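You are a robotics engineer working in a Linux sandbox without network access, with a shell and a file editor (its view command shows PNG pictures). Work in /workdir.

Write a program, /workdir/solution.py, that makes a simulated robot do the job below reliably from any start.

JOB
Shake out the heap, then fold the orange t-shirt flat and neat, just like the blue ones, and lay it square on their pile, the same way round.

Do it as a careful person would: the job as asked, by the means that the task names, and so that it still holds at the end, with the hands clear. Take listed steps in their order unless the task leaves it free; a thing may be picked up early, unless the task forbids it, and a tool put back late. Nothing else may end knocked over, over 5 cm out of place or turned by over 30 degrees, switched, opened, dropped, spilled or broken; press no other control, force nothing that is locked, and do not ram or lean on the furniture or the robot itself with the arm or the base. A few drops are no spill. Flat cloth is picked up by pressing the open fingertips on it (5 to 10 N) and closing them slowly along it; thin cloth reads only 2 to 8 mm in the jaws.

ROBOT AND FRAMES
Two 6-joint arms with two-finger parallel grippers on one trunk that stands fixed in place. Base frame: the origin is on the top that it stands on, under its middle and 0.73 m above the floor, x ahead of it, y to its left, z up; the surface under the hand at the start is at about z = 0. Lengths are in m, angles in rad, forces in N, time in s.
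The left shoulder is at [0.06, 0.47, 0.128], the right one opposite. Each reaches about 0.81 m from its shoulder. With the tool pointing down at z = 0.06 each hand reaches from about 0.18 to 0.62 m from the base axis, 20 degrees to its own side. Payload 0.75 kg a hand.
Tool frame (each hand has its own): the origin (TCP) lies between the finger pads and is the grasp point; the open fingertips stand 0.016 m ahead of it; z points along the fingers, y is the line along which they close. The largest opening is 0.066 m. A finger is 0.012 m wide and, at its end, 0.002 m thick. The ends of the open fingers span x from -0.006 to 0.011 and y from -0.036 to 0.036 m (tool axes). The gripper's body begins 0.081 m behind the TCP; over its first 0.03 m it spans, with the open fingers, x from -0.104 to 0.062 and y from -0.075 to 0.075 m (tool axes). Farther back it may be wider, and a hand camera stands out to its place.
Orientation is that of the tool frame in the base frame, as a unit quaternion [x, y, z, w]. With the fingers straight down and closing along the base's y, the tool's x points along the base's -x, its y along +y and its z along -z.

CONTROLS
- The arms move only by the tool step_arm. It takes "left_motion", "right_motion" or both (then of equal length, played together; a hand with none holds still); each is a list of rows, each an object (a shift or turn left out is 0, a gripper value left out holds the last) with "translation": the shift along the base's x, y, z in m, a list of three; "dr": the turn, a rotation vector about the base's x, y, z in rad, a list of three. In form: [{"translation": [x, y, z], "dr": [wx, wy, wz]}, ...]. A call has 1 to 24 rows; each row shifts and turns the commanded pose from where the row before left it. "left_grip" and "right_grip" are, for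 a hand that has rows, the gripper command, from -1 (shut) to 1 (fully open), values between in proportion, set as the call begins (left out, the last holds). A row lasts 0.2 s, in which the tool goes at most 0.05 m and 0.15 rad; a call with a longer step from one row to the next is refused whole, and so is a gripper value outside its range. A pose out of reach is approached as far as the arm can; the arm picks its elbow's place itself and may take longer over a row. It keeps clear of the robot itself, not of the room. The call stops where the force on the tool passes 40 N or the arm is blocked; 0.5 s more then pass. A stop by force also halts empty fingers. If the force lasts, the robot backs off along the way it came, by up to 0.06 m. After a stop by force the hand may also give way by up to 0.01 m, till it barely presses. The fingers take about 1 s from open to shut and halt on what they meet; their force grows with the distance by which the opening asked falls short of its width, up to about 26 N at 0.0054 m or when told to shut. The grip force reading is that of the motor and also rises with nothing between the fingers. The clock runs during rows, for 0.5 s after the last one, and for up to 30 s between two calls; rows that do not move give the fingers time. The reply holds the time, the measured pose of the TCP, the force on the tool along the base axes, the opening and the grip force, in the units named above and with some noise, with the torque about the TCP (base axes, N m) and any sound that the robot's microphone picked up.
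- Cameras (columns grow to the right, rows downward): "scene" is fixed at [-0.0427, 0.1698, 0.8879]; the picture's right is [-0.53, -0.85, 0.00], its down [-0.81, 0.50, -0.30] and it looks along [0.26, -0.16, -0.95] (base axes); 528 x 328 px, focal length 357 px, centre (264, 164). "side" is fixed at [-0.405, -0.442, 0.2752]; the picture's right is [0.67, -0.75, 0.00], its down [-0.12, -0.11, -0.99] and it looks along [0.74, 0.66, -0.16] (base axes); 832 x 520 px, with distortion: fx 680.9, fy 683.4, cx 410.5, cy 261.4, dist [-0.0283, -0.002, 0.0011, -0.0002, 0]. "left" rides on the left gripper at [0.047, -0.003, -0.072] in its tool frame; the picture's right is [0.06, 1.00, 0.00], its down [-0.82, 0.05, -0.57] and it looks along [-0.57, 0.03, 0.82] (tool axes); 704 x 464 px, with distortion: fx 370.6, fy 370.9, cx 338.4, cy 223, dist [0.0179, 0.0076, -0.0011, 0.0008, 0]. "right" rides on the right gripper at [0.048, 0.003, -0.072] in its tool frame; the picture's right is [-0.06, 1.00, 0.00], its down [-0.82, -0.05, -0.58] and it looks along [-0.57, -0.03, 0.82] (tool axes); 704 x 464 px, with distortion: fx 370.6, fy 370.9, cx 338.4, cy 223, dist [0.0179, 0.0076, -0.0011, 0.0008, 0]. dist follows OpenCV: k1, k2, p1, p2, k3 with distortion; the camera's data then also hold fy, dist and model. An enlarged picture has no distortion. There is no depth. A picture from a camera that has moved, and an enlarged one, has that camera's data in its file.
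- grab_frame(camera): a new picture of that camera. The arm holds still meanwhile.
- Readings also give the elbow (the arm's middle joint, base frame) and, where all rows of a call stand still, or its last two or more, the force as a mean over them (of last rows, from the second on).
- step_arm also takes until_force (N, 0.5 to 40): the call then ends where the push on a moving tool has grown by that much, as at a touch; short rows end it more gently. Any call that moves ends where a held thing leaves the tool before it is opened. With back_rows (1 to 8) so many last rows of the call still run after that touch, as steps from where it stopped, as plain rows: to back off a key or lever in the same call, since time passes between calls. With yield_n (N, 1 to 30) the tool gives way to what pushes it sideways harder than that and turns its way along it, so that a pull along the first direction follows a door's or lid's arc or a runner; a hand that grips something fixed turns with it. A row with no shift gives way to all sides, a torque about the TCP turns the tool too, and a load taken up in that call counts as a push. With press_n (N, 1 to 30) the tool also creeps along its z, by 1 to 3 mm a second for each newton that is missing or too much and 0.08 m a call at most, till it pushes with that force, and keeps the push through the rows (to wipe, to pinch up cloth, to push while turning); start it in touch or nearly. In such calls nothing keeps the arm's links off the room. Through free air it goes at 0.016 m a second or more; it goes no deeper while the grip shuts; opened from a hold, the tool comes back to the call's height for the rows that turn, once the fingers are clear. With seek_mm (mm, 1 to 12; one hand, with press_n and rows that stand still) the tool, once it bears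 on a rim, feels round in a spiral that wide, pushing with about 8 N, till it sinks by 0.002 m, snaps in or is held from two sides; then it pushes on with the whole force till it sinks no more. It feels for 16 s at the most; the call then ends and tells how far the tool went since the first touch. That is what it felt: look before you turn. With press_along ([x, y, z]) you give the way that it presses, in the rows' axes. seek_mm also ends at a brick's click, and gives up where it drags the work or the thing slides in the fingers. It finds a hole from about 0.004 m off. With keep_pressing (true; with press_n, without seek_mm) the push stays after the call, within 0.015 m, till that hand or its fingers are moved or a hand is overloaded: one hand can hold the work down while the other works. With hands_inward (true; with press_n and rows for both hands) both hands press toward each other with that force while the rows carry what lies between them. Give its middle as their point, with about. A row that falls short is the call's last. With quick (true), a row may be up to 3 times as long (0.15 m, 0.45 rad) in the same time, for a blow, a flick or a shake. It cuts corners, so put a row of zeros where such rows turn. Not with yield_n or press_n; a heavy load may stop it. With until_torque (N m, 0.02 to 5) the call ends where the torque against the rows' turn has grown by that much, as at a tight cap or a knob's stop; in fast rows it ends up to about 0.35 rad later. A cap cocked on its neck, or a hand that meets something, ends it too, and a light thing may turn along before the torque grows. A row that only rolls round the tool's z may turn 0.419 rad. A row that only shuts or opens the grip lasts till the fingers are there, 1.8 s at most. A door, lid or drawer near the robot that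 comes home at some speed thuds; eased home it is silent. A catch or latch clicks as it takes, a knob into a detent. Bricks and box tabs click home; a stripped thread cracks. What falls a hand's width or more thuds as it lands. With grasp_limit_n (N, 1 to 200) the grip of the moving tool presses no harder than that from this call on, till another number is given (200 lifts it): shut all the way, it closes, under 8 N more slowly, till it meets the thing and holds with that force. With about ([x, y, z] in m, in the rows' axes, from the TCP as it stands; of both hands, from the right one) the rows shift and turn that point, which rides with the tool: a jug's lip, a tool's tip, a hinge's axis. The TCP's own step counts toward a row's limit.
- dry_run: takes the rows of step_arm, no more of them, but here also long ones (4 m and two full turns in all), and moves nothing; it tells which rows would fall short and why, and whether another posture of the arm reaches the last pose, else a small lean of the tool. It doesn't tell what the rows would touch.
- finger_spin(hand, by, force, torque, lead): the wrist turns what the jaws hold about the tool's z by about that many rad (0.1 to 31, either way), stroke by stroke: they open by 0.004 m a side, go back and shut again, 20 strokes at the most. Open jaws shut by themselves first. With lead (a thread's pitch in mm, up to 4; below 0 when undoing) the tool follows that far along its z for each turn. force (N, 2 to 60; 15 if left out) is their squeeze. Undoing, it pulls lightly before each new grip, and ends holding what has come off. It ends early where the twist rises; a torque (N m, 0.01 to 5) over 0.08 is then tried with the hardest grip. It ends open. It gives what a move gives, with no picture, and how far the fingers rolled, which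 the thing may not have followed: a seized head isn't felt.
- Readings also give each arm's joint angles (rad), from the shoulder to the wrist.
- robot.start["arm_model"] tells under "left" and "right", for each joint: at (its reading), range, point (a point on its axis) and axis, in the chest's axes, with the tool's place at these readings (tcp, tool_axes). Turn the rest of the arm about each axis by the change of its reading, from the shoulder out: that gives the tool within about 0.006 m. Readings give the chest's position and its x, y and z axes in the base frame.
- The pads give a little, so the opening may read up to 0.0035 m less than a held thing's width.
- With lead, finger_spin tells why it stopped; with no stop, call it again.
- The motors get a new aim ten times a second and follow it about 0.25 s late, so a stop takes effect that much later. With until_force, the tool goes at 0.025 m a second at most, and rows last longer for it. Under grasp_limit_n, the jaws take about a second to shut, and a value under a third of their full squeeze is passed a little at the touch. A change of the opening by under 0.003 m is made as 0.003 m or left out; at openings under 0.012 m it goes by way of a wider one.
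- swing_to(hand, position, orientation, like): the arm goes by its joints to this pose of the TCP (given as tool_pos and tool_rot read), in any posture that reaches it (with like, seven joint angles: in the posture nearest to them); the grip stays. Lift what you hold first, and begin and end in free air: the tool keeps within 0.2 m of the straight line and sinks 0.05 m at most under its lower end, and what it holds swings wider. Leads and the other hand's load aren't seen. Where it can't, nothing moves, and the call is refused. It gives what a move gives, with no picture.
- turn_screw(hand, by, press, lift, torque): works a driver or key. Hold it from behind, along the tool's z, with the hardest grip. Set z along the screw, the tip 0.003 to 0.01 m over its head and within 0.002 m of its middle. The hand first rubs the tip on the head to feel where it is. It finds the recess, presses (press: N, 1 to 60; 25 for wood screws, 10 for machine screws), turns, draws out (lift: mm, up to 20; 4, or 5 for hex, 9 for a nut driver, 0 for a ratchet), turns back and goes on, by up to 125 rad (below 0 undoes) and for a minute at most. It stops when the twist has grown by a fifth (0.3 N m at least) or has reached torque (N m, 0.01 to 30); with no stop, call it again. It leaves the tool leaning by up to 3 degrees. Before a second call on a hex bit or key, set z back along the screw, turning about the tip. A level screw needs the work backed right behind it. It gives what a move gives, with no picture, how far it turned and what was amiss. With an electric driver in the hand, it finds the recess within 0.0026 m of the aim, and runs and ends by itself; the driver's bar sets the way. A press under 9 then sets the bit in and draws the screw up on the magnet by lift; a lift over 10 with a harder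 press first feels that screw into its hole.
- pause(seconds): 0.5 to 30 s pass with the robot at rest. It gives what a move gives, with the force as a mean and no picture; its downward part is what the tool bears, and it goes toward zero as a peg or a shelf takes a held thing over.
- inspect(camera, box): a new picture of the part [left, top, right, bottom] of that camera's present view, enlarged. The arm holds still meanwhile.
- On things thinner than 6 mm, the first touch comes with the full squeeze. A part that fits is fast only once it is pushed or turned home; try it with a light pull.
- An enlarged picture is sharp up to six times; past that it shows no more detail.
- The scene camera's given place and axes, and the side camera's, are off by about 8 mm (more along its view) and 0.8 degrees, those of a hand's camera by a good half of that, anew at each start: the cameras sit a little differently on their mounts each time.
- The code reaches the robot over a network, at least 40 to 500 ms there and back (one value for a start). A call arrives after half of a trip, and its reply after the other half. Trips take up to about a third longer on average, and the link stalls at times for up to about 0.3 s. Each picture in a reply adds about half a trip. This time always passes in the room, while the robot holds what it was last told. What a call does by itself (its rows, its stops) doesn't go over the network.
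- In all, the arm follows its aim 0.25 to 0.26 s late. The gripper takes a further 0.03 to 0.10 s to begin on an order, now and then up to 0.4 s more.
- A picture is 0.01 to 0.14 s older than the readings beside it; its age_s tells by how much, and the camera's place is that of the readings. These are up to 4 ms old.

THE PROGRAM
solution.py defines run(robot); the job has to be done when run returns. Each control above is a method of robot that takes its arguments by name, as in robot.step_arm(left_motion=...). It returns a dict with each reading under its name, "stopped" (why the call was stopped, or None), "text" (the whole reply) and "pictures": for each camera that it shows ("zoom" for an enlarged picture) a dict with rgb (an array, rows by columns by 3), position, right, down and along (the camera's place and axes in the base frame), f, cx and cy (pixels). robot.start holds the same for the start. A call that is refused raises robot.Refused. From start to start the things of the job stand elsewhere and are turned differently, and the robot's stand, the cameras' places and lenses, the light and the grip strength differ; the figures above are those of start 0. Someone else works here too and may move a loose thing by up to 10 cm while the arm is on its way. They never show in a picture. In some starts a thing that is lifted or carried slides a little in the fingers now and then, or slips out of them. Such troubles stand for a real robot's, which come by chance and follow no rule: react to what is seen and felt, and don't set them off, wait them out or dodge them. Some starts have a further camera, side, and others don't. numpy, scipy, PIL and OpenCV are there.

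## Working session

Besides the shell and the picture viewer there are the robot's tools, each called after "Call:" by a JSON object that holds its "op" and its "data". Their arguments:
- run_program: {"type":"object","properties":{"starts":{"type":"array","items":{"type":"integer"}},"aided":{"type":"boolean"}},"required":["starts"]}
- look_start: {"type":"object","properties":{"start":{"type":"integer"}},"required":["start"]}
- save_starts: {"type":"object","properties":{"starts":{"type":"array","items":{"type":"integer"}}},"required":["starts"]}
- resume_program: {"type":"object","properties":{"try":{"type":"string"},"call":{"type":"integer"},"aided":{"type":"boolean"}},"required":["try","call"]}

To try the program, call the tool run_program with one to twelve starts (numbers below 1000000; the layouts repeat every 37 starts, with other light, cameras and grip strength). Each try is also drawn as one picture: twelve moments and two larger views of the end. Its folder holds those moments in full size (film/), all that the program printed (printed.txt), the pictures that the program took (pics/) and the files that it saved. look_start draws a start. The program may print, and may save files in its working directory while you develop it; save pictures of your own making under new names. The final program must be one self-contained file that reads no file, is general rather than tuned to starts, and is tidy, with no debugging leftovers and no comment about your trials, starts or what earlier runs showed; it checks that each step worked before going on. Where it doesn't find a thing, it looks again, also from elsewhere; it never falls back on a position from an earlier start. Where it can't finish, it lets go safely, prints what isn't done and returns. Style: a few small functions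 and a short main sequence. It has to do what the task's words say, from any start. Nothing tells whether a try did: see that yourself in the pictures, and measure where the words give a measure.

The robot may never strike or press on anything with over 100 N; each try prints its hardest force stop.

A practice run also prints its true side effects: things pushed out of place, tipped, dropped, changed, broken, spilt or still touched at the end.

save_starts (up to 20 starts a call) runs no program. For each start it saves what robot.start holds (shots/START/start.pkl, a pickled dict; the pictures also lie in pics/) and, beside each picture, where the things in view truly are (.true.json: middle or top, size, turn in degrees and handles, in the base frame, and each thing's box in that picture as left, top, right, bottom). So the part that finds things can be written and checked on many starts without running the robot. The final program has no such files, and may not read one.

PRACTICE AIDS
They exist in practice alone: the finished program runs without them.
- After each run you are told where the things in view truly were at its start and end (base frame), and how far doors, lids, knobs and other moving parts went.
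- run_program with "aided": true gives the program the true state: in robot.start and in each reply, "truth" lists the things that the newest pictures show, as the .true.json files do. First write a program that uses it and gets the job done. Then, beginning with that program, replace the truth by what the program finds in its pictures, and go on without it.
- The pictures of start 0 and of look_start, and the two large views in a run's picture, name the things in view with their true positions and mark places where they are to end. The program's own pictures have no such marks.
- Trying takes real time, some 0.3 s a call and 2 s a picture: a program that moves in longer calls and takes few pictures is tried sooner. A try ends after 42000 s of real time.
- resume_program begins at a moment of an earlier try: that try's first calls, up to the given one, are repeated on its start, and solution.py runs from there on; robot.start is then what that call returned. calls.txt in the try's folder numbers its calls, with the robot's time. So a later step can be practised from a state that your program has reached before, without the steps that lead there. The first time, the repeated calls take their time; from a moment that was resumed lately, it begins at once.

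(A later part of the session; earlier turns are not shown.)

View /workdir/pics/m0.png

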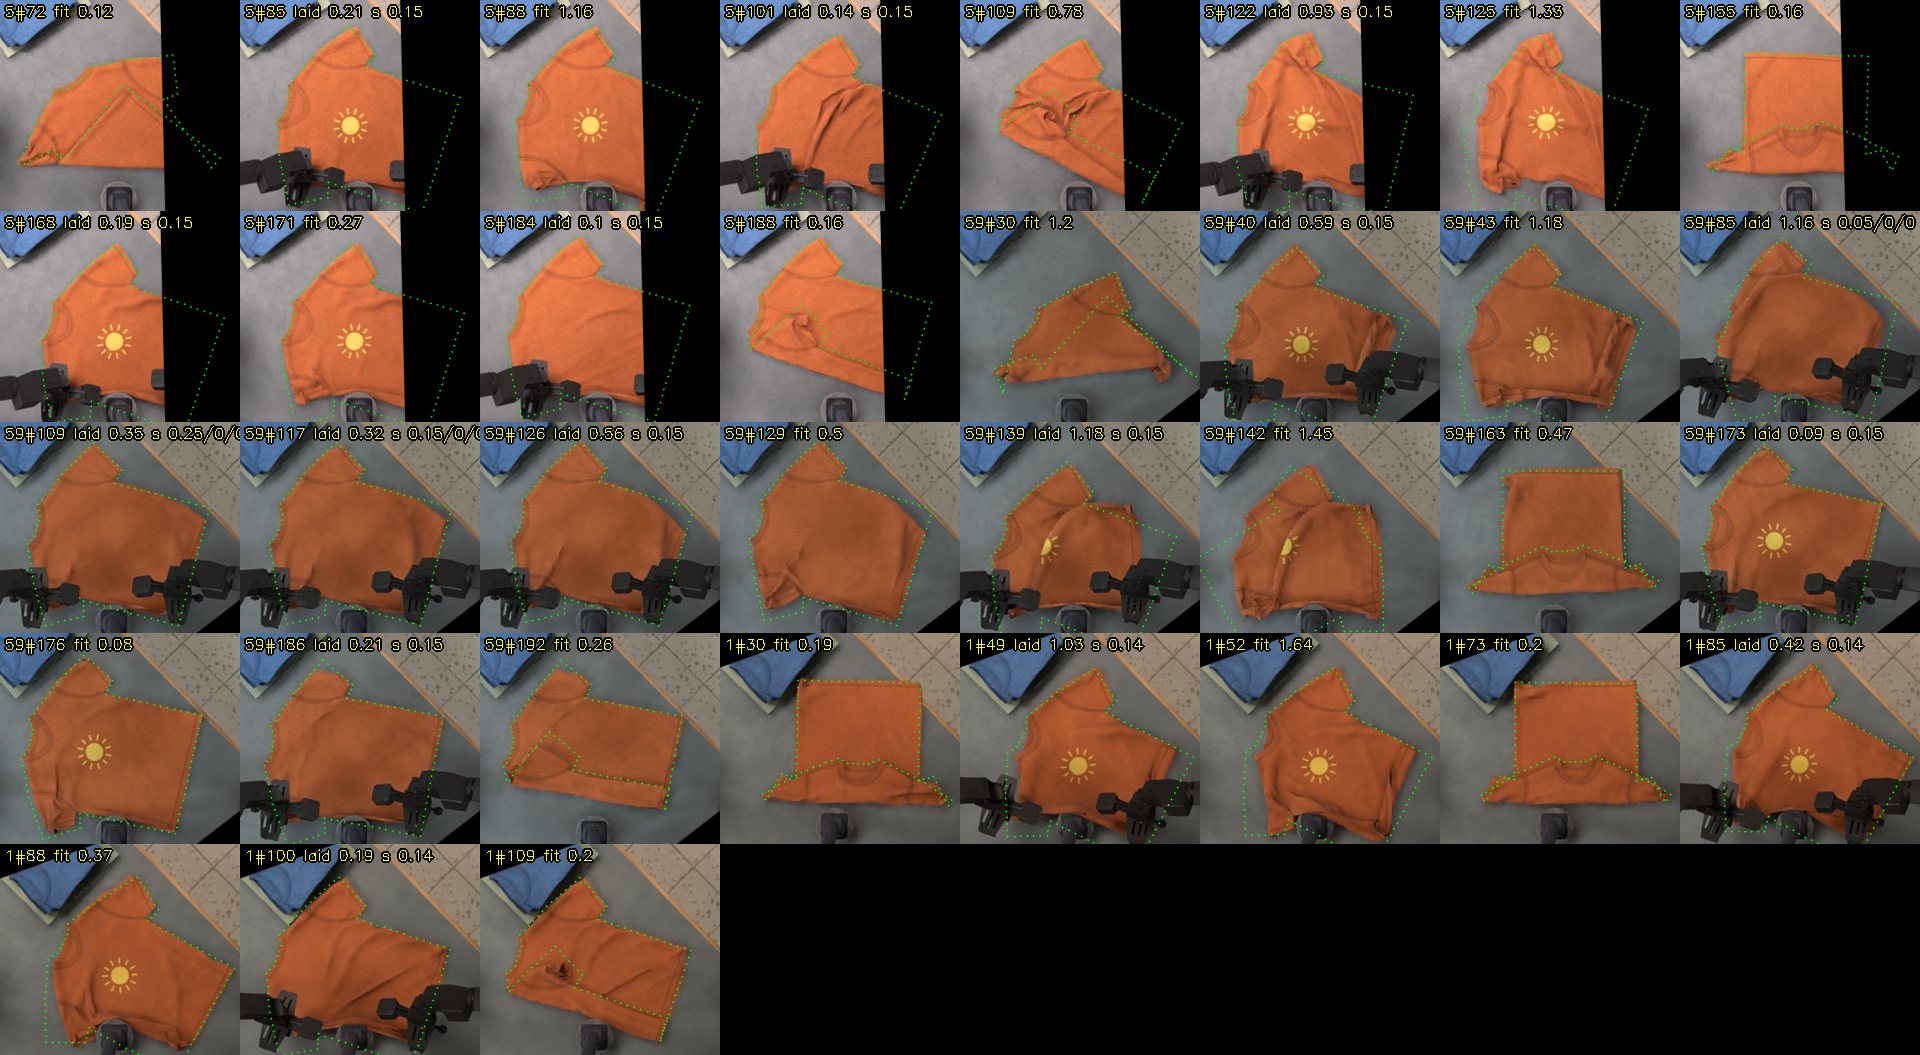

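```bash
cd /workdir; ls; ls dev; cp -n dev/job.py dev/job_v15_043.py; sed -n 1,420p dev/job.py
```

```text
dev
keep
pics
runs
shots
solution.py
start0
__pycache__
batch.py
brief.py
core.py
ed.py
end.py
exp1.py
fake.py
fb.py
first.py
fits.py
gr.py
hl.py
holds.py
job.py
job_v10_037.py
job_v11_039.py
job_v12_040.py
job_v13_041.py
job_v14_042.py
job_v1_foldhang.py
job_v2_openhang.py
job_v3.py
job_v4_foldside.py
job_v5_open2.py
job_v6_pins.py
job_v7_dprime.py
job_v8_031.py
job_v9_032.py
judge.py
keep
kin.py
land.py
landcheck.py
last
lg
piles.json
pk.py
pv.py
rel.py
resume.py
sc.py
sd.py
seq.py
shape.py
spy.py
strip.py
tr.py
tt.py
viz.py
wid.py
z.py
"""Shake out the orange t-shirt, fold it like the blue ones and lay it on their pile."""
from collections import namedtuple
from contextlib import suppress
from functools import partial

import cv2
import numpy as np
from numpy.linalg import norm
from scipy import ndimage, stats
from scipy.spatial.transform import Rotation

HANDS = ("left", "right")
OTHER = {"left": "right", "right": "left"}
SIDE = {"left": 1.0, "right": -1.0}
SHOULDER = {h: np.array([0.06, 0.47 * SIDE[h], 0.128]) for h in HANDS}
LIMB, HAND_LENGTH, TIP, FULL_GAP = 0.303, 0.216, 0.016, 0.066
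FARTHEST, WRIST_REACH, WRIST_BEND, WRIST_ROLL = 0.803, 0.58, (0.18, 2.0), 2.8

# Pictures are resampled onto this map of the table.
CELL = 0.002
GRID = np.stack(np.meshgrid(np.arange(0.9, -0.2, -CELL), np.arange(0.6, -0.5, -CELL), indexing="ij"), -1)

# The flat shirt, as (across, toward the hem) from its middle.
HALF_WIDTH, PILE_TOP, RUN_UP = 0.102, 0.053, 0.34
HALF = np.array([(0.03, -0.222), (0.058, -0.236), (0.16, -0.191), (0.268, -0.128), (0.215, -0.031),
                 (0.173, -0.041), (0.173, 0.236)])
OUTLINE = np.vstack([HALF, HALF[::-1] * (-1, 1)])
HOLDS = np.array([(0.16, 0.22), (0.246, -0.122)])  # hem corner, sleeve tip
SKEW = {"left": 0.65, "right": -0.12}  # of the hands that lay the folded shirt down
TENSION = 5
PILE_SIZE = np.array([0.21, 0.235])
FOLDED = np.array([(0.06, -0.109), (0.1, -0.094), (0.101, 0.05), (0.095, 0.115)])


class Setback(Exception):
    """A step did not work out."""


def note(*a): pass


def require(condition, complaint):
    if not condition:
        raise Setback(complaint)


# ---------------------------------------------------------------- geometry

def at(xy, z):
    return np.array([xy[0], xy[1], z])


def direction(v):
    return np.arctan2(v[1], v[0])


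def heading(angle):
    return np.stack([np.cos(angle), np.sin(angle)], -1)


def turned(points, angle):
    return points[..., :1] * heading(angle) + points[..., 1:] * heading(angle + np.pi / 2)


def reach(hand, xy):
    return norm(xy - SHOULDER[hand][:2], axis=-1)


def along(polygon, step):
    return np.vstack([np.linspace(p, q, 1 + int(norm(q - p) / step), endpoint=False)
                      for p, q in zip(polygon, np.roll(polygon, -1, 0))])


class Site(namedtuple("Site", "middle angle hem_hand")):
    """A shirt lying crosswise before the robot, its hem toward one hand."""

    def point(self, away, toward_hem):
        return self.middle + turned(np.array([away, toward_hem * SIDE[self.hem_hand]]), self.angle)

    def local(self, xy):
        return turned(xy - self.middle, -self.angle) * (1, SIDE[self.hem_hand])

    def distance(self):
        return np.sum(self.middle * heading(self.angle), -1)

    def yaw(self, hand):
        return self.angle - SIDE[hand] * np.pi / 2

    def holds(self):
        return zip((self.hem_hand, OTHER[self.hem_hand]), HOLDS)


# ---------------------------------------------------------------- pictures

def cells(points):
    return np.rint((GRID[0, 0] - points) / CELL).astype(np.int32)


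def sample(field, points):
    i = np.clip(cells(points), 0, np.array(field.shape) - 1)
    return field[i[..., 0], i[..., 1]]


def filled(polygon):
    return cv2.fillPoly(np.zeros(GRID.shape[:2], np.uint8), [cells(polygon)[:, ::-1].copy()], 1) > 0


def depth_in(mask):
    """Distance from the mask's edge, positive inside."""
    inside, outside = (cv2.distanceTransform(m.astype(np.uint8), cv2.DIST_L2, 5).clip(0.5, 999) for m in (mask, ~mask))
    return (inside - outside) * CELL


def grown(mask, by):
    return depth_in(mask) > -by


def area(mask):
    return mask.sum() * CELL ** 2


def largest(mask):
    labels, count = ndimage.label(ndimage.binary_opening(mask, iterations=2))
    return ndimage.binary_fill_holes(labels == 1 + np.argmax(np.bincount(labels.ravel(), minlength=2)[1:]))


def further_in(mask, xy, by):
    points = GRID[mask]
    distances = norm(points - xy, axis=1)
    return xy + by * heading(direction(points[distances < distances.min() + 0.05].mean(0) - xy))


def project(pic, points):
    d = points - pic["position"]
    depth = np.maximum(d @ pic["along"], 1e-3)
    x, y = d @ pic["right"] / depth, d @ pic["down"] / depth
    k1, k2 = pic.get("dist", (0, 0))[:2]
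    r = np.minimum(x * x + y * y, 4)
    k = 1 + r * (k1 + r * k2)
    return np.stack([pic["cx"] + pic["f"] * x * k, pic["cy"] + pic.get("fy", pic["f"]) * y * k], -1)


def top_view(pic, z=0.005, part=True):
    """The picture (or a part of it) as a map of the plane at height z; black where it shows nothing."""
    uv = project(pic, np.dstack([GRID, np.full(GRID.shape[:2], z)])).astype(np.float32) - 0.5
    return cv2.remap(np.maximum(pic["rgb"], 1) * part, uv[..., 0], uv[..., 1], cv2.INTER_LINEAR)


def channels(view):
    return cv2.GaussianBlur(view.astype(np.float32), (0, 0), 0.7).transpose(2, 0, 1)


def orange(view):
    r, g, b = channels(view)
    return (r > 0.98 * g) & (r > 1.7 * b) & (r > 35)


def blue(view):
    r, g, b = channels(view)
    return (b > 1.45 * r) & (b > 1.17 * g) & (b > 20)


def shows_print(view, cloth):
    r, g, b = channels(view)
    return area((g > 0.72 * r) & (g > 1.5 * b) & grown(cloth, -0.01)) > 2e-4


def free_table(view, cloth):
    """The plain surface that the cloth lies on."""
    log = np.log(view.astype(np.float32) + 12)
    slope = np.max([ndimage.gaussian_gradient_magnitude(log[..., c], 1.5) for c in range(3)], 0)
    plain = ((slope < 0.03) | grown(cloth, 0.022)) & view.any(2)
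    labels, _ = ndimage.label(ndimage.binary_opening(plain, iterations=4))
    return grown(grown(labels == np.bincount(labels[cloth]).argmax(), 0.012), -0.006)


# ---------------------------------------------------------------- the shirt's outline
# A fit is (x, y, turn, fold normal, fold distance): the flat shirt, folded over along at most one line.

MAP_MIDDLE = GRID.mean((0, 1))
PATTERN = depth_in(filled(OUTLINE + MAP_MIDDLE))
RIM = along(OUTLINE, 0.03)


def past_fold(fit, q):
    normal = heading(fit[..., 3:4])
    return q[..., :1] * normal[..., :1] + q[..., 1:] * normal[..., 1:] - fit[..., None, 4:], normal


def placed(fit, q):
    d, normal = past_fold(fit, q)
    return turned(q - 2 * np.maximum(d, 0) * normal, fit[..., 2:3]) + fit[..., None, :2]


def fit_depth(fit, points):
    q = turned(points - fit[..., None, :2], -fit[..., 2:3])
    d, normal = past_fold(fit, q)
    layers = sample(PATTERN, q + MAP_MIDDLE), sample(PATTERN, q - 2 * d * normal + MAP_MIDDLE)
    return np.minimum(-d[..., 0], np.maximum(*layers))


def search(cost, seeds, spread, breadth=300, rounds=50):
    """Minimise cost by shrinking random steps from the best of the seeds."""
    rng, costs = np.random.default_rng(0), cost(seeds)
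    for keep, scale in zip(np.geomspace(breadth, 6, rounds).astype(int), np.geomspace(1, 0.05, rounds)):
        seeds, costs = seeds[np.argsort(costs)[:keep]], np.sort(costs)[:keep]
        trials = seeds + rng.normal(size=(max(3, breadth // keep), *seeds.shape)) * spread * scale
        trials, costs = np.vstack([seeds[None], trials]), np.vstack([costs, cost(trials)])
        seeds, costs = trials[costs.argmin(0), np.arange(len(seeds))], costs.min(0)
    return seeds[costs.argmin()], costs.min()


def misfit(*distances):
    return sum(np.log1p((d / 0.008) ** 2).mean(-1) for d in distances)


def edge_points(mask, hidden):
    """Points picked at random from the visible part of the mask's edge."""
    return np.random.default_rng(0).permutation(GRID[mask & ~ndimage.binary_erosion(mask) & ~grown(hidden & ~mask, 0.006)])[:200]


def fit_shirt(cloth, hidden, site=None, fold=1.0):
    """The best fit to the cloth's silhouette; given a site, that of a shirt lying about there, its near side folded at fold."""
    edge, outside = edge_points(cloth, hidden)[:130], np.maximum(-depth_in(cloth | hidden), 0)
    require(len(edge) > 50, "too little of the shirt's edge is in view")

    def cost(fit):
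        return misfit(fit_depth(fit, edge), sample(outside, placed(fit, RIM)))
    if site:
        guesses = (np.array([[*site.middle, site.angle + flip + turn, np.pi - flip, fold] for turn in np.linspace(-0.4, 0.4, 61)]) for flip in (0, np.pi))
        fits = [search(cost, seeds, [0.02, 0.02, 0.08, 0.06, 0.012], 60) for seeds in guesses]
        return min(fits, key=lambda f: f[1] + 0.3 * (site_of(f[0]).hem_hand != site.hem_hand))
    seeds = np.random.default_rng(0).uniform([-0.04, -0.04, 0, 0, 0], [0.04, 0.04, 2 * np.pi, 2 * np.pi, 0.55], (12000, 5))
    seeds[:, 4] **= 2
    seeds[:, :2] += GRID[cloth].mean(0) - placed(seeds, 0.75 * RIM).mean(1)
    return search(cost, seeds, [0.02, 0.02, 0.15, 0.2, 0.025], 700)


def flaw(cloth, hidden, fit, cost):
    """How far the cloth is from lying as flat as the fit (1 is good enough), and whether more so at the hem."""
    missing = np.maximum(-sample(depth_in(cloth | hidden), placed(fit, RIM)), 0)
    allowed = np.where(RIM[:, 1] > 0, 0.024, 0.014)
    return max(cost / 0.5, (missing / allowed)[abs(RIM[:, 0]) < 0.13].max()), missing @ np.sign(RIM[:, 1] - 0.03) > 0


def site_of(fit):
    return Site(fit[:2], np.arctan(np.tan(fit[2])), "left" if np.cos(fit[2]) > 0 else "right")


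# ---------------------------------------------------------------- the table

def aligned(pic, edge, guess):
    """The turn of the camera, close to the guess, that brings the cloth's edge in its picture onto these points."""
    view, place = top_view(pic, part=pic["clear"]), pic["position"]
    rays = np.c_[edge, np.full(len(edge), 0.005)] - place
    depth = depth_in(orange(view))

    def shown(turn):
        d = rays - np.cross(turn[..., None, :], rays)
        return place[:2] + d[..., :2] * rays[:, 2:] / d[..., 2:]
    rays = rays[sample(depth_in(view.any(2)), shown(guess)) > 0.03]
    if len(rays) < 15:
        return guess
    seeds = guess + np.random.default_rng(0).normal(0, 0.04, (1500, 3))
    return search(lambda turn: misfit(sample(depth, shown(turn))) + 30 * np.sum((turn - guess) ** 2, -1), seeds, 0.015, 60, 25)[0]


def blended(view, extra):
    """The view, with what it misses taken from the extra one."""
    valid = grown(extra.any(2), -0.006)
    both = valid & view.any(2)
    weight = np.where(valid, np.clip(depth_in(view.any(2)) / 0.03, 0, 1), 1)[..., None]
    return weight * view + (1 - weight) * extra * np.median(view[both] / np.maximum(extra[both], 1), 0)


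class Table:
    """A map of the table from the scene camera, filled in from a hand's camera where that shows too little."""

    def __init__(self, arms):
        self.arms, self.turns, self.clutter = arms, {h: np.zeros(3) for h in HANDS}, GRID[..., 0] < -0.03
        heap, view = self.look(whole=True)
        self.clutter = grown(orange(view) & ~grown(heap, 0.016), 0.004)
        self.seen = depth_in(view.any(2))
        self.free = free_table(view, heap)
        self.room = np.min([depth_in(self.free | (self.seen < 0.012)), norm(GRID, axis=2) - 0.05,
                            *(reach(h, GRID) - 0.11 for h in HANDS)], 0)
        self.shaking_site = self.best_site(self.lacks_to_shake, "left")
        self.sites = {h: self.best_site(self.lacks_to_fold, h) for h in HANDS}

    def look(self, whole=False):
        """The cloth's mask and the map."""
        view = top_view(self.arms.robot.grab_frame(camera="scene")["pictures"]["scene"])
        cloth, unseen = largest(orange(view) & ~self.clutter), ~view.any(2)
        wanted = grown(cloth, 0.01) | (whole or area(cloth) < 0.003) & (norm(GRID - (0.22, 0), axis=2) < 0.22)
        for hand in HANDS:
            if area(wanted & unseen & (SIDE[hand] * GRID[..., 1] > 0)) > 0.0004 and not self.arms.holds(hand):
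                view = blended(view, self.from_above(hand, edge_points(cloth, unseen)))
                cloth, unseen = largest(orange(view) & ~self.clutter), ~view.any(2)
        require(area(cloth) > 0.003, "the orange shirt is not in view")
        return cloth, view

    def from_above(self, hand, edge):
        arms, side = self.arms, SIDE[hand]
        with suppress(Setback):
            arms.go({hand: [arms.pose(hand, (0.34, 0.31 * side) - arms.offset[hand], 0.5, -3.1 * side, (0.68, -0.3 * side))]}, FULL_GAP, 0.1)
        pic = arms.picture(hand)
        arms.go({hand: [arms.parked(hand)]}, step=0.1)
        self.turns[hand] = aligned(pic, edge, self.turns[hand])
        note("turn", hand, self.turns[hand].round(3))
        pic.update({axis: Rotation.from_rotvec(self.turns[hand]).apply(pic[axis]) for axis in ("right", "down", "along")})
        return top_view(pic, part=pic["clear"])

    def hidden(self, cloth, view):
        """Where the map tells nothing of the cloth: off the free table, out of view or under an arm."""
        return grown(~self.free | (view.max(2) < 0.6 * np.median(view[self.free & ~cloth & view.any(2)])), 0.006)

    def best_site(self, lacks, hem_hand):
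        def cost(p):
            return np.sum(np.maximum(list(lacks(Site(p[..., :2], p[..., 2], hem_hand))), 0) ** 2, 0) + 1e-3 * p[..., 2] ** 2
        seeds = np.random.default_rng(0).uniform([0.1, -0.2, -0.8], [0.4, 0.2, 0.8], (2000, 3))
        p, c = search(cost, seeds, [0.01, 0.01, 0.05], 40, 20)
        note("site", hem_hand, p.round(3), round(c * 1000, 1))
        return Site(p[:2], p[2], hem_hand)

    def cramped(self, site, outline, ends):
        """By how much a shirt laid at the site lacks room or view, and the hands that lay it lack room or reach."""
        for q in outline:
            yield from (0.3 * (0.03 - sample(field, site.point(*q))) for field in (self.room, self.seen))
        for hand, (a, b) in ends:
            end = site.point(a, b)
            yield from (4 * (0.2 - reach(hand, end)), 4 * (0.15 - norm(end, axis=-1)), 0.4 * (0.05 - end[..., 0]),
                        0.5 * (reach(hand, site.point(RUN_UP, b)) - 0.66))

    def lacks_to_shake(self, site):
        yield from self.cramped(site, along(np.array([(-0.13, -0.27), (0.19, -0.1), (0.19, 0.1), (-0.13, 0.27)]), 0.06),
                                [("left", (-0.11, 0.24)), ("right", (-0.11, -0.24))])
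        yield from (9 * (0.18 - site.distance()), 0.2 * (site.distance() - 0.22))
        for hand in HANDS:
            sleeve = site.point(0.18, -0.03 * SIDE[hand])
            yield from (2 * (0.04 - sample(self.room, sleeve)), 2 * (reach(hand, sleeve) - 0.66))

    def lacks_to_fold(self, site):
        yield from self.cramped(site, RIM[RIM[:, 0] > -0.18][::2], [(h, (0.02 - a, b)) for h, (a, b) in site.holds()])
        yield from (0.02 - sample(self.room, site.point(a, b)) for a in (-0.11, 0.11) for b in np.linspace(-0.23, 0.23, 14))
        for hand, q in site.holds():
            yield from (4 * (0.035 - sample(self.room, site.point(*q))), reach(hand, site.point(*q)) - 0.56)
        yield from (3 * (reach(site.hem_hand, site.point(0.1, -0.18)) - 0.69),
                    3 * (reach(OTHER[site.hem_hand], site.point(0.08, 0.22)) - 0.72), 9 * (0.2 - site.distance()))

    def hold_near(self, cloth, hand, xy, depth=0.013):
        """The spot just inside the cloth's edge that the hand can pinch nearest to xy, and how far off it is."""
        points = GRID[cloth]
        misses = norm(points - xy, axis=1) + 2 * abs(depth_in(cloth)[cloth] - depth) + ~self.can_pinch(hand, points)
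        return points[misses.argmin()], misses.min()

    def can_pinch(self, hand, xy):
        return (sample(self.room, xy) > 0.005) & (abs(reach(hand, xy + self.arms.offset[hand]) - 0.445) < 0.275) & (norm(xy, axis=-1) > 0.11)


# ---------------------------------------------------------------- the arms
# A pose is (x, y, z, yaw, tilt x, tilt y): the fingertips' place, the heading across which they close,
# and the way and angle by which the fingers lean from straight down.

def tilted(tilt):
    return Rotation.from_rotvec(tilt @ np.array([(0, -1, 0), (1, 0, 0)]))


def fingers(tilt):
    return tilted(tilt).apply([0, 0, -1])


def moved(pose, by):
    return pose + np.pad(by, (0, 6 - len(by)))


def within_reach(arm, yaw, tilt):
    """The yaw and tilt nearest to those asked with which the fingertips get to arm from the shoulder."""
    leans, outward = np.linspace(-1, 2, 301), heading(direction(arm))
    tilts = np.multiply(tilt, np.clip((0.77 - norm(arm)) / 0.05, 0, 1)) + leans[:, None] * outward
    wrists = arm - HAND_LENGTH * fingers(tilts)
    span = norm(wrists, axis=1)
    slopes = np.arccos(wrists[:, 2] / span) + np.arccos(np.minimum(span / (2 * LIMB), 1))
    bends = np.pi - np.sum(tilts * heading(direction(wrists.T)), 1) - slopes
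    i = np.argmin(np.maximum(span - WRIST_REACH, 0) + abs(bends - np.clip(bends, *WRIST_BEND)) + 0.055 * abs(leans))
    _, elbow_axis, forearm = Rotation.from_euler("ZY", [direction(wrists[i]), slopes[i]]).as_matrix().T
    wrist_axis = tilted(-tilts[i]).apply(np.cross(forearm, fingers(tilts[i])) + 0.1 * elbow_axis)
    unrolled = direction([wrist_axis[1], -wrist_axis[0]])
    return unrolled if yaw is None else np.clip(yaw, unrolled - WRIST_ROLL, unrolled + WRIST_ROLL), *tilts[i]


def steps_between(start, end, count):
    """The TCP's shifts and turns along the way from one pose to another."""
    poses = np.linspace(start, end, count + 1)
    turns = tilted(poses[:, 4:]) * Rotation.from_rotvec(poses[:, 3:4] * (0, 0, 1))
    return np.diff(poses[:, :3] - TIP * fingers(poses[:, 4:]), axis=0), (turns[1:] * turns[:-1].inv()).as_rotvec()


class Arms:
    """Both arms, moved by the places of their fingertips."""

    def __init__(self, robot):
        self.robot, self.now = robot, robot.start
        self.aim = {h: self.measured(h) for h in HANDS}
        self.offset = {h: np.zeros(2) for h in HANDS}  # from the scene camera's map to each hand's own

    def measured(self, hand):
        turn, joints = Rotation.from_quat(self.now[hand + "_tool_rot"]), self.now[hand + "_joint angles"]
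        ahead = turn.apply([0, 0, 1])
        tilt = np.arctan2(norm(ahead[:2]), -ahead[2]) * heading(direction(ahead))
        yaw = np.unwrap([SIDE[hand] * (joints[-1] - joints[0]), direction((tilted(-tilt) * turn).apply([-1, 0, 0]))])[1]
        return np.array([*self.now[hand + "_tool_pos"] + TIP * ahead, yaw, *tilt])

    def tip(self, hand):
        return self.measured(hand)[:3] - at(self.offset[hand], 0)

    def holds(self, hand, least=0.0004):
        return least < self.now[hand + "_finger_gap"] < 0.025

    def pose(self, hand, xy, z, yaw=None, tilt=(0, 0)):
        tip = at(xy + self.offset[hand], z)
```

```bash
cd /workdir; sed -n 420,760p dev/job.py
```

```text
        tip = at(xy + self.offset[hand], z)
        return np.array([*tip, *within_reach(tip - SHOULDER[hand], yaw, tilt)])

    def withdrawn(self, hand, by):
        return moved(self.aim[hand], -by * fingers(self.aim[hand][4:]))

    def shifted(self, hand, by):
        x, y, z, yaw, *tilt = moved(self.aim[hand], by)
        return self.pose(hand, (x, y) - self.offset[hand], z, yaw, tilt)

    def parked(self, hand):
        return self.pose(hand, (0.29, 0.42 * SIDE[hand]), 0.18)

    def call(self, rows, ends, gap, **options):
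        grips = {} if gap is None else {h + "_grip": 2 * gap / FULL_GAP - 1 for h in rows}
        self.now = self.robot.step_arm(**{h + "_motion": r for h, r in rows.items()}, **grips, **options)
        pressed = np.array(options.get("press_along", (0, 0, 0)))
        for h in ends:
            pose = self.measured(h)
            ends[h] = moved(ends[h], ((pose - ends[h])[:3] @ pressed + 0.006) * pressed)
            sag = 0.01 if rows[h][-1]["translation"][2] < -0.01 else 0.05  # friction holds a rising arm low
            lag = np.clip(ends[h] - pose, (-0.01, -0.01, -0.01, -0.1, -0.1, -0.1), (0.01, 0.01, sag, 0.1, 0.1, 0.1))
            self.aim[h] = pose if self.now["stopped"] else pose + lag
        require(not self.now["stopped"], self.now["stopped"])
        require(all(norm((ends[h] - self.aim[h])[:2]) < 0.03 for h in ends), "an arm fell short of its aim")

    def go(self, paths, gap=None, step=0.049, **options):
        """Lead each hand through its list of poses, the hands keeping time with each other."""
        rows, poses = {h: [] for h in paths}, {h: [self.aim[h]] for h in paths}
        for i in range(max(map(len, paths.values()))):
            legs = {h: (poses[h][-1], path[min(i, len(path) - 1)]) for h, path in paths.items()}
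            longest = 8 * norm([steps_between(*leg, 8) for leg in legs.values()], axis=3).max((0, 2))
            count = 1 + int(max(longest / (step, max(0.145, 3 * step))))
            for h, leg in legs.items():
                rows[h] += [{"translation": d.tolist(), "dr": w.tolist()} for d, w in zip(*steps_between(*leg, count))]
                poses[h] += list(np.linspace(*leg, count + 1)[1:])
        if step > 0.05:
            options["quick"] = True
        for i in range(0, max(map(len, rows.values())), 24):
            self.call({h: rows[h][i:i + 24] for h in paths}, {h: poses[h][:i + 25][-1] for h in paths}, gap, **options)

    def carry(self, paths, **options):
        self.go(paths, **options)
        require(all(map(self.holds, paths)), "the cloth slipped from the fingers")

    def settle(self, poses):
        """Make up for what the soft joints have left of the way to these poses."""
        for _ in range(4):
            rest = {h: np.clip(pose - self.measured(h), -0.02, 0.02)[:3] for h, pose in poses.items()}
            if np.abs(list(rest.values())).max() < 0.004:
                break
            self.go({h: 2 * [moved(self.aim[h], rest[h])] for h in poses})

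    def apart(self):
        return (self.tip("left") - self.tip("right"))[:2]

    def tauten(self):
        """Lift the hands a little and draw them apart until the cloth between them is taut."""
        across = heading(direction(self.apart()))
        self.go({h: [moved(self.aim[h], at(0.01 * SIDE[h] * across, 0.025))] for h in HANDS}, step=0.015)
        self.go({"left": 20 * [self.aim["left"]]}, press_n=TENSION, press_along=at(across, 0).tolist())

    def let_go(self, hands=HANDS, gap=0.035, brush=None):
        """Open the fingers and draw them back, or on by the shift brush to wipe the held edge flat; then park."""
        paths = {}
        for h in hands:
            back = -fingers(self.aim[h][4:])
            clear = 0.04 * back if brush is None else at(brush, 0.012)
            paths[h] = [self.shifted(h, by) for by in (0.001 * back, 0.002 * back, clear / 2, clear, clear + 0.01 * back + (0, 0, 0.06))] + [self.parked(h)]
        self.go(paths, gap, 0.09)

    def picture(self, hand):
        """The hand camera's picture, with a mask of the part that is clear of the fingers."""
        pic = dict(self.robot.grab_frame(camera=hand)["pictures"][hand])
        u, v = project(pic, self.measured(hand)[:3])
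        rows, columns = np.indices(pic["rgb"].shape[:2])[..., None]
        between = (5 * self.now[hand + "_finger_gap"] - 0.06) * pic["f"] + 0.3 * np.maximum(rows - v, 0)
        return {**pic, "clear": (rows < v - 0.11 * pic["f"]) | (abs(columns - u) < between)}

    def sight(self, hand, xy, cloth, colour=orange, z=0.005):
        """Match the hand camera's view of the cloth near xy with the map, and so correct that hand's offset."""
        pic = self.picture(hand)
        found = colour(top_view(pic, z))
        known = grown(top_view(pic, z, pic["clear"]).any(2), -0.003) & (norm(GRID - xy - self.offset[hand], axis=2) < 0.08)
        if found[known].sum() < 60:
            return
        steps = np.arange(-0.04, 0.041, CELL)
        shifts = np.stack(np.meshgrid(steps, steps), -1).reshape(-1, 2)
        wrong = (sample(cloth, GRID[known][::3] - self.offset[hand] - shifts[:, None]) != found[known][::3]).mean(1)
        best = np.argmin(wrong + 30 * np.sum(shifts ** 2, 1))
        slant = (xy + self.offset[hand] - pic["position"][:2]) / (pic["position"][2] - z)
        doubt = np.clip(norm(slant) - 0.7, 0, 1) * (shifts[best] @ slant) / (slant @ slant)  # seen aslant, raised cloth seems farther off
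        if wrong[best] < 0.2:
            self.offset[hand] = np.clip(self.offset[hand] + shifts[best] - doubt * slant, -0.05, 0.05)
        note("sight", hand, xy.round(3), self.offset[hand].round(3), round(wrong[best], 3))

    def over(self, hand, spot, z, back=0.0):
        xy, yaw, *tilt = spot
        pose = self.pose(hand, xy, z, yaw, *tilt)
        if reach(hand, xy + self.offset[hand]) > 0.59:  # only fingers that close across their lean both meet the table
            level = self.pose(hand, xy, z)[3]
            pose = self.pose(hand, xy, z, level + np.pi * np.fix((pose[3] - level) / 2.2), *tilt)
        return moved(pose, -back * fingers(pose[4:]))

    def hover(self, spots, gap, z=0.0):
        self.go({h: [self.over(h, s, z + up, 0.05) for up in (0.07, 0.025)] for h, s in spots.items()}, gap, 0.07)

    def press(self, paths, gap=None, step=0.049, force=6):
        self.go(paths, gap, step, press_n=force, press_along=[0, 0, -1])

    def touch(self, spots, z=0.0):
        """Press the open fingertips on each hand's (place, yaw, tilt)."""
        for slack in (0.0, 0.01):
            low = {h: z + slack + np.interp(reach(h, s[0]), (0.55, 0.72), (0.004, 0.022)) for h, s in spots.items()}
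            with suppress(Setback):
                self.go({h: [self.over(h, s, low[h] + 0.03)] for h, s in spots.items()})
                return self.press({h: [self.over(h, s, low[h] + up) for up in [0.012] + 6 * [0]] for h, s in spots.items()})

    def pinch(self, spots, z=0.0):
        """Touch the spots and close the fingers; True if all hold cloth."""
        self.touch(spots, z)
        for _ in range(2):
            with suppress(Setback):
                self.press({h: [self.withdrawn(h, 0.0004 * i) for i in range(1, 6)] for h in spots}, 0)
                break
        return all(map(self.holds, spots))

    def scoop(self, spots, shifts):
        """Touch the table at the spots, slide a finger under the cloth and close; True if both hands hold all its layers."""
        self.hover(spots, 0.045, 0.019)
        self.touch(spots, 0.019)
        for move in (partial(self.press, force=3), self.go, self.go):
            with suppress(Setback):
                move({h: [self.shifted(h, at(spots[h][0] + shifts[h] + self.offset[h] - self.aim[h][:2], 0.002))] for h in spots}, step=0.0035)
                break
        self.go({h: 5 * [self.aim[h]] for h in spots}, 0)
        if all(self.holds(h, 0.0045) for h in spots):
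            with suppress(Setback):
                self.tauten()
        return all(self.holds(h, 0.0045) for h in spots)

    def slip_out(self, hand, z):
        """Bring the hand to the height z, open it and draw its lower finger out from under the cloth; then park."""
        self.settle({hand: moved(self.measured(hand), (0, 0, z - self.tip(hand)[2]))})
        out = -heading(direction(self.aim[hand][4:]))
        self.go({hand: [self.shifted(hand, at(way * out, up)) for way, up in ((0, 0.002), (0, 0.004), (0, 0.005), (0.055, 0.012))]}, 0.04, 0.02)
        self.let_go([hand], 0.04)

    def take(self, spots, cloth, gap=0.036, least=0.0004):
        """Pinch the cloth at each hand's spot, again where the jaws hold less than least."""
        for _ in range(3):
            self.hover(spots, gap)
            for h, (xy, *_) in spots.items():
                self.sight(h, xy, cloth)
            self.pinch(spots)
            spots = {h: (further_in(cloth, xy, 0.004), *rest) for h, (xy, *rest) in spots.items() if not self.holds(h, least)}
            if not spots:
                return True
            self.go({h: [self.withdrawn(h, by) for by in (0.005, 0.012)] for h in spots}, gap)
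        return False


# ---------------------------------------------------------------- spreading

def far_tip(table, cloth, hand, origin):
    """A spot just inside that end of the cloth which is farthest from origin."""
    points = GRID[cloth]
    points = points[table.can_pinch(hand, points)]
    require(len(points), "the shirt is out of reach")
    return further_in(cloth, points[norm(points - origin, axis=1).argmax()], 0.016)


def trail(arms, hand, x, length):
    """Let the shirt hang from one hand and draw it out on the table toward that hand's side."""
    y = min(length - 0.33, 0.06)
    way = (-0.08, 0.3), (y, length + 0.03), (y - 0.05, length - 0.05), (-0.2, 0.15), (0.2 - length if length < 0.5 else -0.33, 0.13)
    arms.carry({hand: [arms.pose(hand, (x + 0.04 * (y < -0.3), -y * SIDE[hand]), z) for y, z in way]}, step=0.07)


def take_far_tip(arms, table, hand, origin):
    for _ in range(3):
        cloth, _ = table.look()
        spot = far_tip(table, cloth, hand, origin)
        note("tip", spot)
        require(norm(spot - arms.tip(OTHER[hand])[:2]) > 0.25, "the shirt hangs bunched up")
        if arms.take({hand: (spot, None)}, cloth, 0.04):
            return
        arms.let_go([hand])
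    raise Setback("the end of the shirt could not be picked up")


def lean_back(xy):
    """A tilt that keeps the wrist out in front while the fingertips come close to the robot."""
    return np.clip((xy[0] - 0.1) / HAND_LENGTH, -0.45, 0), 0


def shake_and_lay(arms, ends, far_end, angle, slack=0.0):
    """Shake the shirt and draw it onto the table against the heading angle, from far_end to the hands' ends."""
    away = heading(angle)
    drops = {h: (far_end - ends[h]) @ away for h in HANDS}

    def hanging(h, ahead, above):
        return at(ends[h] + turned(np.array([drops[h] + ahead, -SIDE[h] * slack / 2]), angle), drops[h] + above)

    def lead(way, step):
        arms.carry({h: [arms.pose(h, p[:2], p[2], angle - SIDE[h] * np.pi / 2, lean_back(p)) for p in way(h)] for h in HANDS}, step=step)
    run_up = max(a for a in np.arange(-0.2, 0.11, 0.01) if a == -0.2 or all(norm(hanging(h, a, 0.04) - SHOULDER[h]) < 0.75 for h in HANDS))
    lead(lambda h: [hanging(h, run_up - 0.16, 0.06)], 0.07)
    lead(lambda h: [hanging(h, run_up - 0.09 - 0.08 * (i % 2), 0.09 - 0.05 * (i % 2)) for i in range(5)], 0.13)
    lead(lambda h: [hanging(h, run_up, 0.04), hanging(h, run_up, 0.02), at(ends[h] + 0.05 * away, 0.06), at(ends[h], 0.03)], 0.049)


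def put_down(arms):
    middle = (arms.tip("left") + arms.tip("right")) / 2
    arms.go({h: [moved(arms.aim[h], at(0.05 * (middle - arms.tip(h)), -0.018))] for h in HANDS})
    arms.let_go()


def loosen(arms, table, cloth, x):
    """Pick up the heap by its middle, be it on the table or on the pile, and draw it out."""
    spot = GRID.reshape(-1, 2)[np.argmax(depth_in(cloth))]
    hand = "right" if reach("right", spot) < 0.7 else "left"
    for z in np.maximum((0.05, 0), 0.065 * (hand == "left" and not sample(table.free, spot))):
        arms.hover({hand: (spot, None)}, 0.04, z)
        if arms.pinch({hand: (spot, None)}, z):
            break
    arms.carry({hand: [arms.shifted(hand, (0, 0, 0.22))]})
    trail(arms, hand, x, 0.38)
    arms.let_go([hand])


def shake_out(arms, table):
    """Go hand over hand to two far ends of the shirt, shake it between them and lay it down."""
    site, (cloth, _) = table.shaking_site, table.look()
    x = np.clip(site.middle[0] - 0.02, 0.17, 0.21)
    heaped = area(cloth & table.free) < 0.05
    if heaped:
        loosen(arms, table, cloth, x)
    take_far_tip(arms, table, "right", (x, -0.4) if heaped else (-0.5, 0))
    trail(arms, "right", x, 0.53)
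    take_far_tip(arms, table, "left", (x, -0.4))
    span = min(0.52, norm(arms.apart()) + 0.45 * arms.tip("right")[2])
    note("span", round(span, 3))
    shake_and_lay(arms, {h: site.point(-0.11, SIDE[h] * span / 2) for h in HANDS}, site.point(0.24, 0), site.angle)
    put_down(arms)


def open_side(table, cloth, fit, sides=(1, -1)):
    """Spots for both hands, first the hem corner and then the sleeve tip of the side that lies most open, or None."""
    depth, choices = depth_in(cloth), []
    for holds in (HOLDS * (s, 1) for s in sides):
        d, normal = past_fold(fit, holds)
        doubled = np.sum(abs(d[:, 0]) * (sample(PATTERN, holds - 2 * d * normal + MAP_MIDDLE) > -0.01))
        buried = sum(abs(sample(depth, placed(fit, RIM[norm(RIM - q, axis=1) < 0.06]))).mean() for q in holds)
        for hands in (HANDS, HANDS[::-1]):
            spots, misses = zip(*(table.hold_near(cloth, h, p) for h, p in zip(hands, placed(fit, holds))))
            flaw = doubled + buried + sum(misses) + 0.3 * max(0, max(map(reach, hands, spots)) - 0.55)
            note("side", hands[0], np.round([doubled, buried, flaw], 3), np.round(spots, 3).tolist())
            if flaw < 0.2 and norm(spots[0] - spots[1]) > 0.26:
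                choices.append((flaw, {h: (p, direction(q - p)) for h, p, q in zip(hands, spots, spots[::-1])}))
    return min(choices, key=lambda c: c[0])[1] if choices else None


def take_side(arms, table, site, fold):
    """Pinch the hem corner and sleeve of one side; of a shirt laid at a site, the far one. Returns the hem's hand, the fit and its flaw."""
    for _ in range(3):
        cloth, view = table.look()
        if area(cloth) < 0.07:
            break
        hidden = table.hidden(cloth, view) | (site.local(GRID)[..., 0] < -0.08 if site and not fold else False)
        fit, cost = fit_shirt(cloth, hidden, site, fold or 1.0)
        note("fit", fit.round(3).tolist(), round(cost, 2), "area", round(area(cloth), 3), "flaw", round(flaw(cloth, hidden, fit, cost)[0], 2))
        spots = open_side(table, cloth, fit, [SIDE[site_of(fit).hem_hand]] if site else (1, -1))
        if cost > 1.25 or not spots:
            break
        if arms.take(spots, cloth):
            return next(iter(spots)), fit, flaw(cloth, hidden, fit, cost)[0]
        arms.let_go()
    return None, None, None


def lay_sideways(arms, table, site, tolerance):
    """Lay the shirt, held by one side, at the site. Returns where it lies, and whether flat on its front."""
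    holds = np.array([site.point(0.02 - a, b) for a, b in HOLDS])
    squeeze = min(0.345, norm(arms.apart()) + 0.02) / norm(holds[0] - holds[1])
    ends = {h: holds.mean(0) + squeeze * (p - holds.mean(0)) for (h, _), p in zip(site.holds(), holds)}
    for slant in (0.15, 0.25):  # the hem's hand is held higher, or the shoulders roll in
        shake_and_lay(arms, ends, site.point(0.265, -0.128), site.angle - slant * SIDE[site.hem_hand], 0.015)
        laid, foldable, rumpled, at_hem = as_laid(arms, table, site, slant)
        if not foldable or rumpled < tolerance or at_hem:
            break
    return laid, foldable and rumpled < tolerance


def as_laid(arms, table, site, tag):
    cloth, view = table.look()
    hidden = table.hidden(cloth, view) | (site.local(GRID)[..., 0] < -0.1)
    fit, cost = fit_shirt(cloth, hidden, site)
    laid, (rumpled, at_hem) = site_of(fit), flaw(cloth, hidden, fit, cost)
    astray = max(norm(laid.local(arms.tip(h)[:2]) - (0.02 - a, b)) for h, (a, b) in laid.holds())
    note("laid", fit.round(3).tolist(), round(cost, 2), "s", tag, "flaw", round(rumpled, 2), "astray", round(astray, 3), "print", shows_print(view, cloth), "apart", round(norm(arms.apart()), 3))
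    return laid, astray < 0.075 and not shows_print(view, cloth), rumpled, at_hem


# ---------------------------------------------------------------- folding

def crease(table, site, sign):
    """The line (slope and distance from the middle) of the folded edge on one side of the shirt, or None."""
    cloth, view = table.look()
    a, b = site.local(edge_points(cloth, table.hidden(cloth, view))).T
    on = (abs(sign * a - 0.11) < 0.045) & (abs(b - 0.02) < 0.19)
    return stats.theilslopes(sign * a[on], b[on], method="joint")[:2] if on.sum() > 6 and np.ptp(b[on]) > 0.08 else None


def fold_side(arms, table, site, sign, line):
    """Turn the held side of the shirt (the far one if sign is 1) over, until it creases at the distance line from the middle."""
    def pose(hand, a, b, z, turn):
        xy = site.point(sign * a, b)
        return arms.pose(hand, xy, z, site.yaw(hand), sign * max(0.19 * turn, sign * lean_back(xy)[0]) * heading(site.angle))
    ends, paths = {}, {}
    for (h, (held, _)), taken_up in zip(site.holds(), (0.014, 0.025)):
        a, b = site.local(arms.tip(h)[:2])
        held = min(held, abs(a) + 0.04)
        ends[h] = np.array([2 * line - held + taken_up + 0.015 * (sign < 0), b])
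        paths[h] = [pose(h, np.interp(np.cos(t), (-1, 1), (ends[h][0], abs(a))), b, 0.016 + 0.6 * (held - line) * np.sin(t), t)
                    for t in np.linspace(0, np.pi, 6)[1:]]
    arms.carry(paths, step=0.045)
    for _ in range(3):
        found = crease(table, site, sign)
        excess = {h: np.clip(np.polyval(found, 0.8 * b) - line, -0.02, 0.02) if found else 0.0 for h, (_, b) in ends.items()}
        note("crease", sign, round(line, 3), found and np.round(found, 3), {h: round(x, 3) for h, x in excess.items()})
        if max(map(abs, excess.values())) < 0.004:
            break
        ends = {h: end - (1.6 * excess[h], 0) for h, end in ends.items()}
        arms.carry({h: [pose(h, *end, z, np.pi) for z in (0.03, 0.016, 0.016)] for h, end in ends.items()})
    arms.let_go(brush=-sign * 0.035 * heading(site.angle))


def spread_and_fold_sides(arms, table):
    """Shake the shirt and turn it over until it lies flat on its front, then fold in both sides."""
    site = fold = None
```

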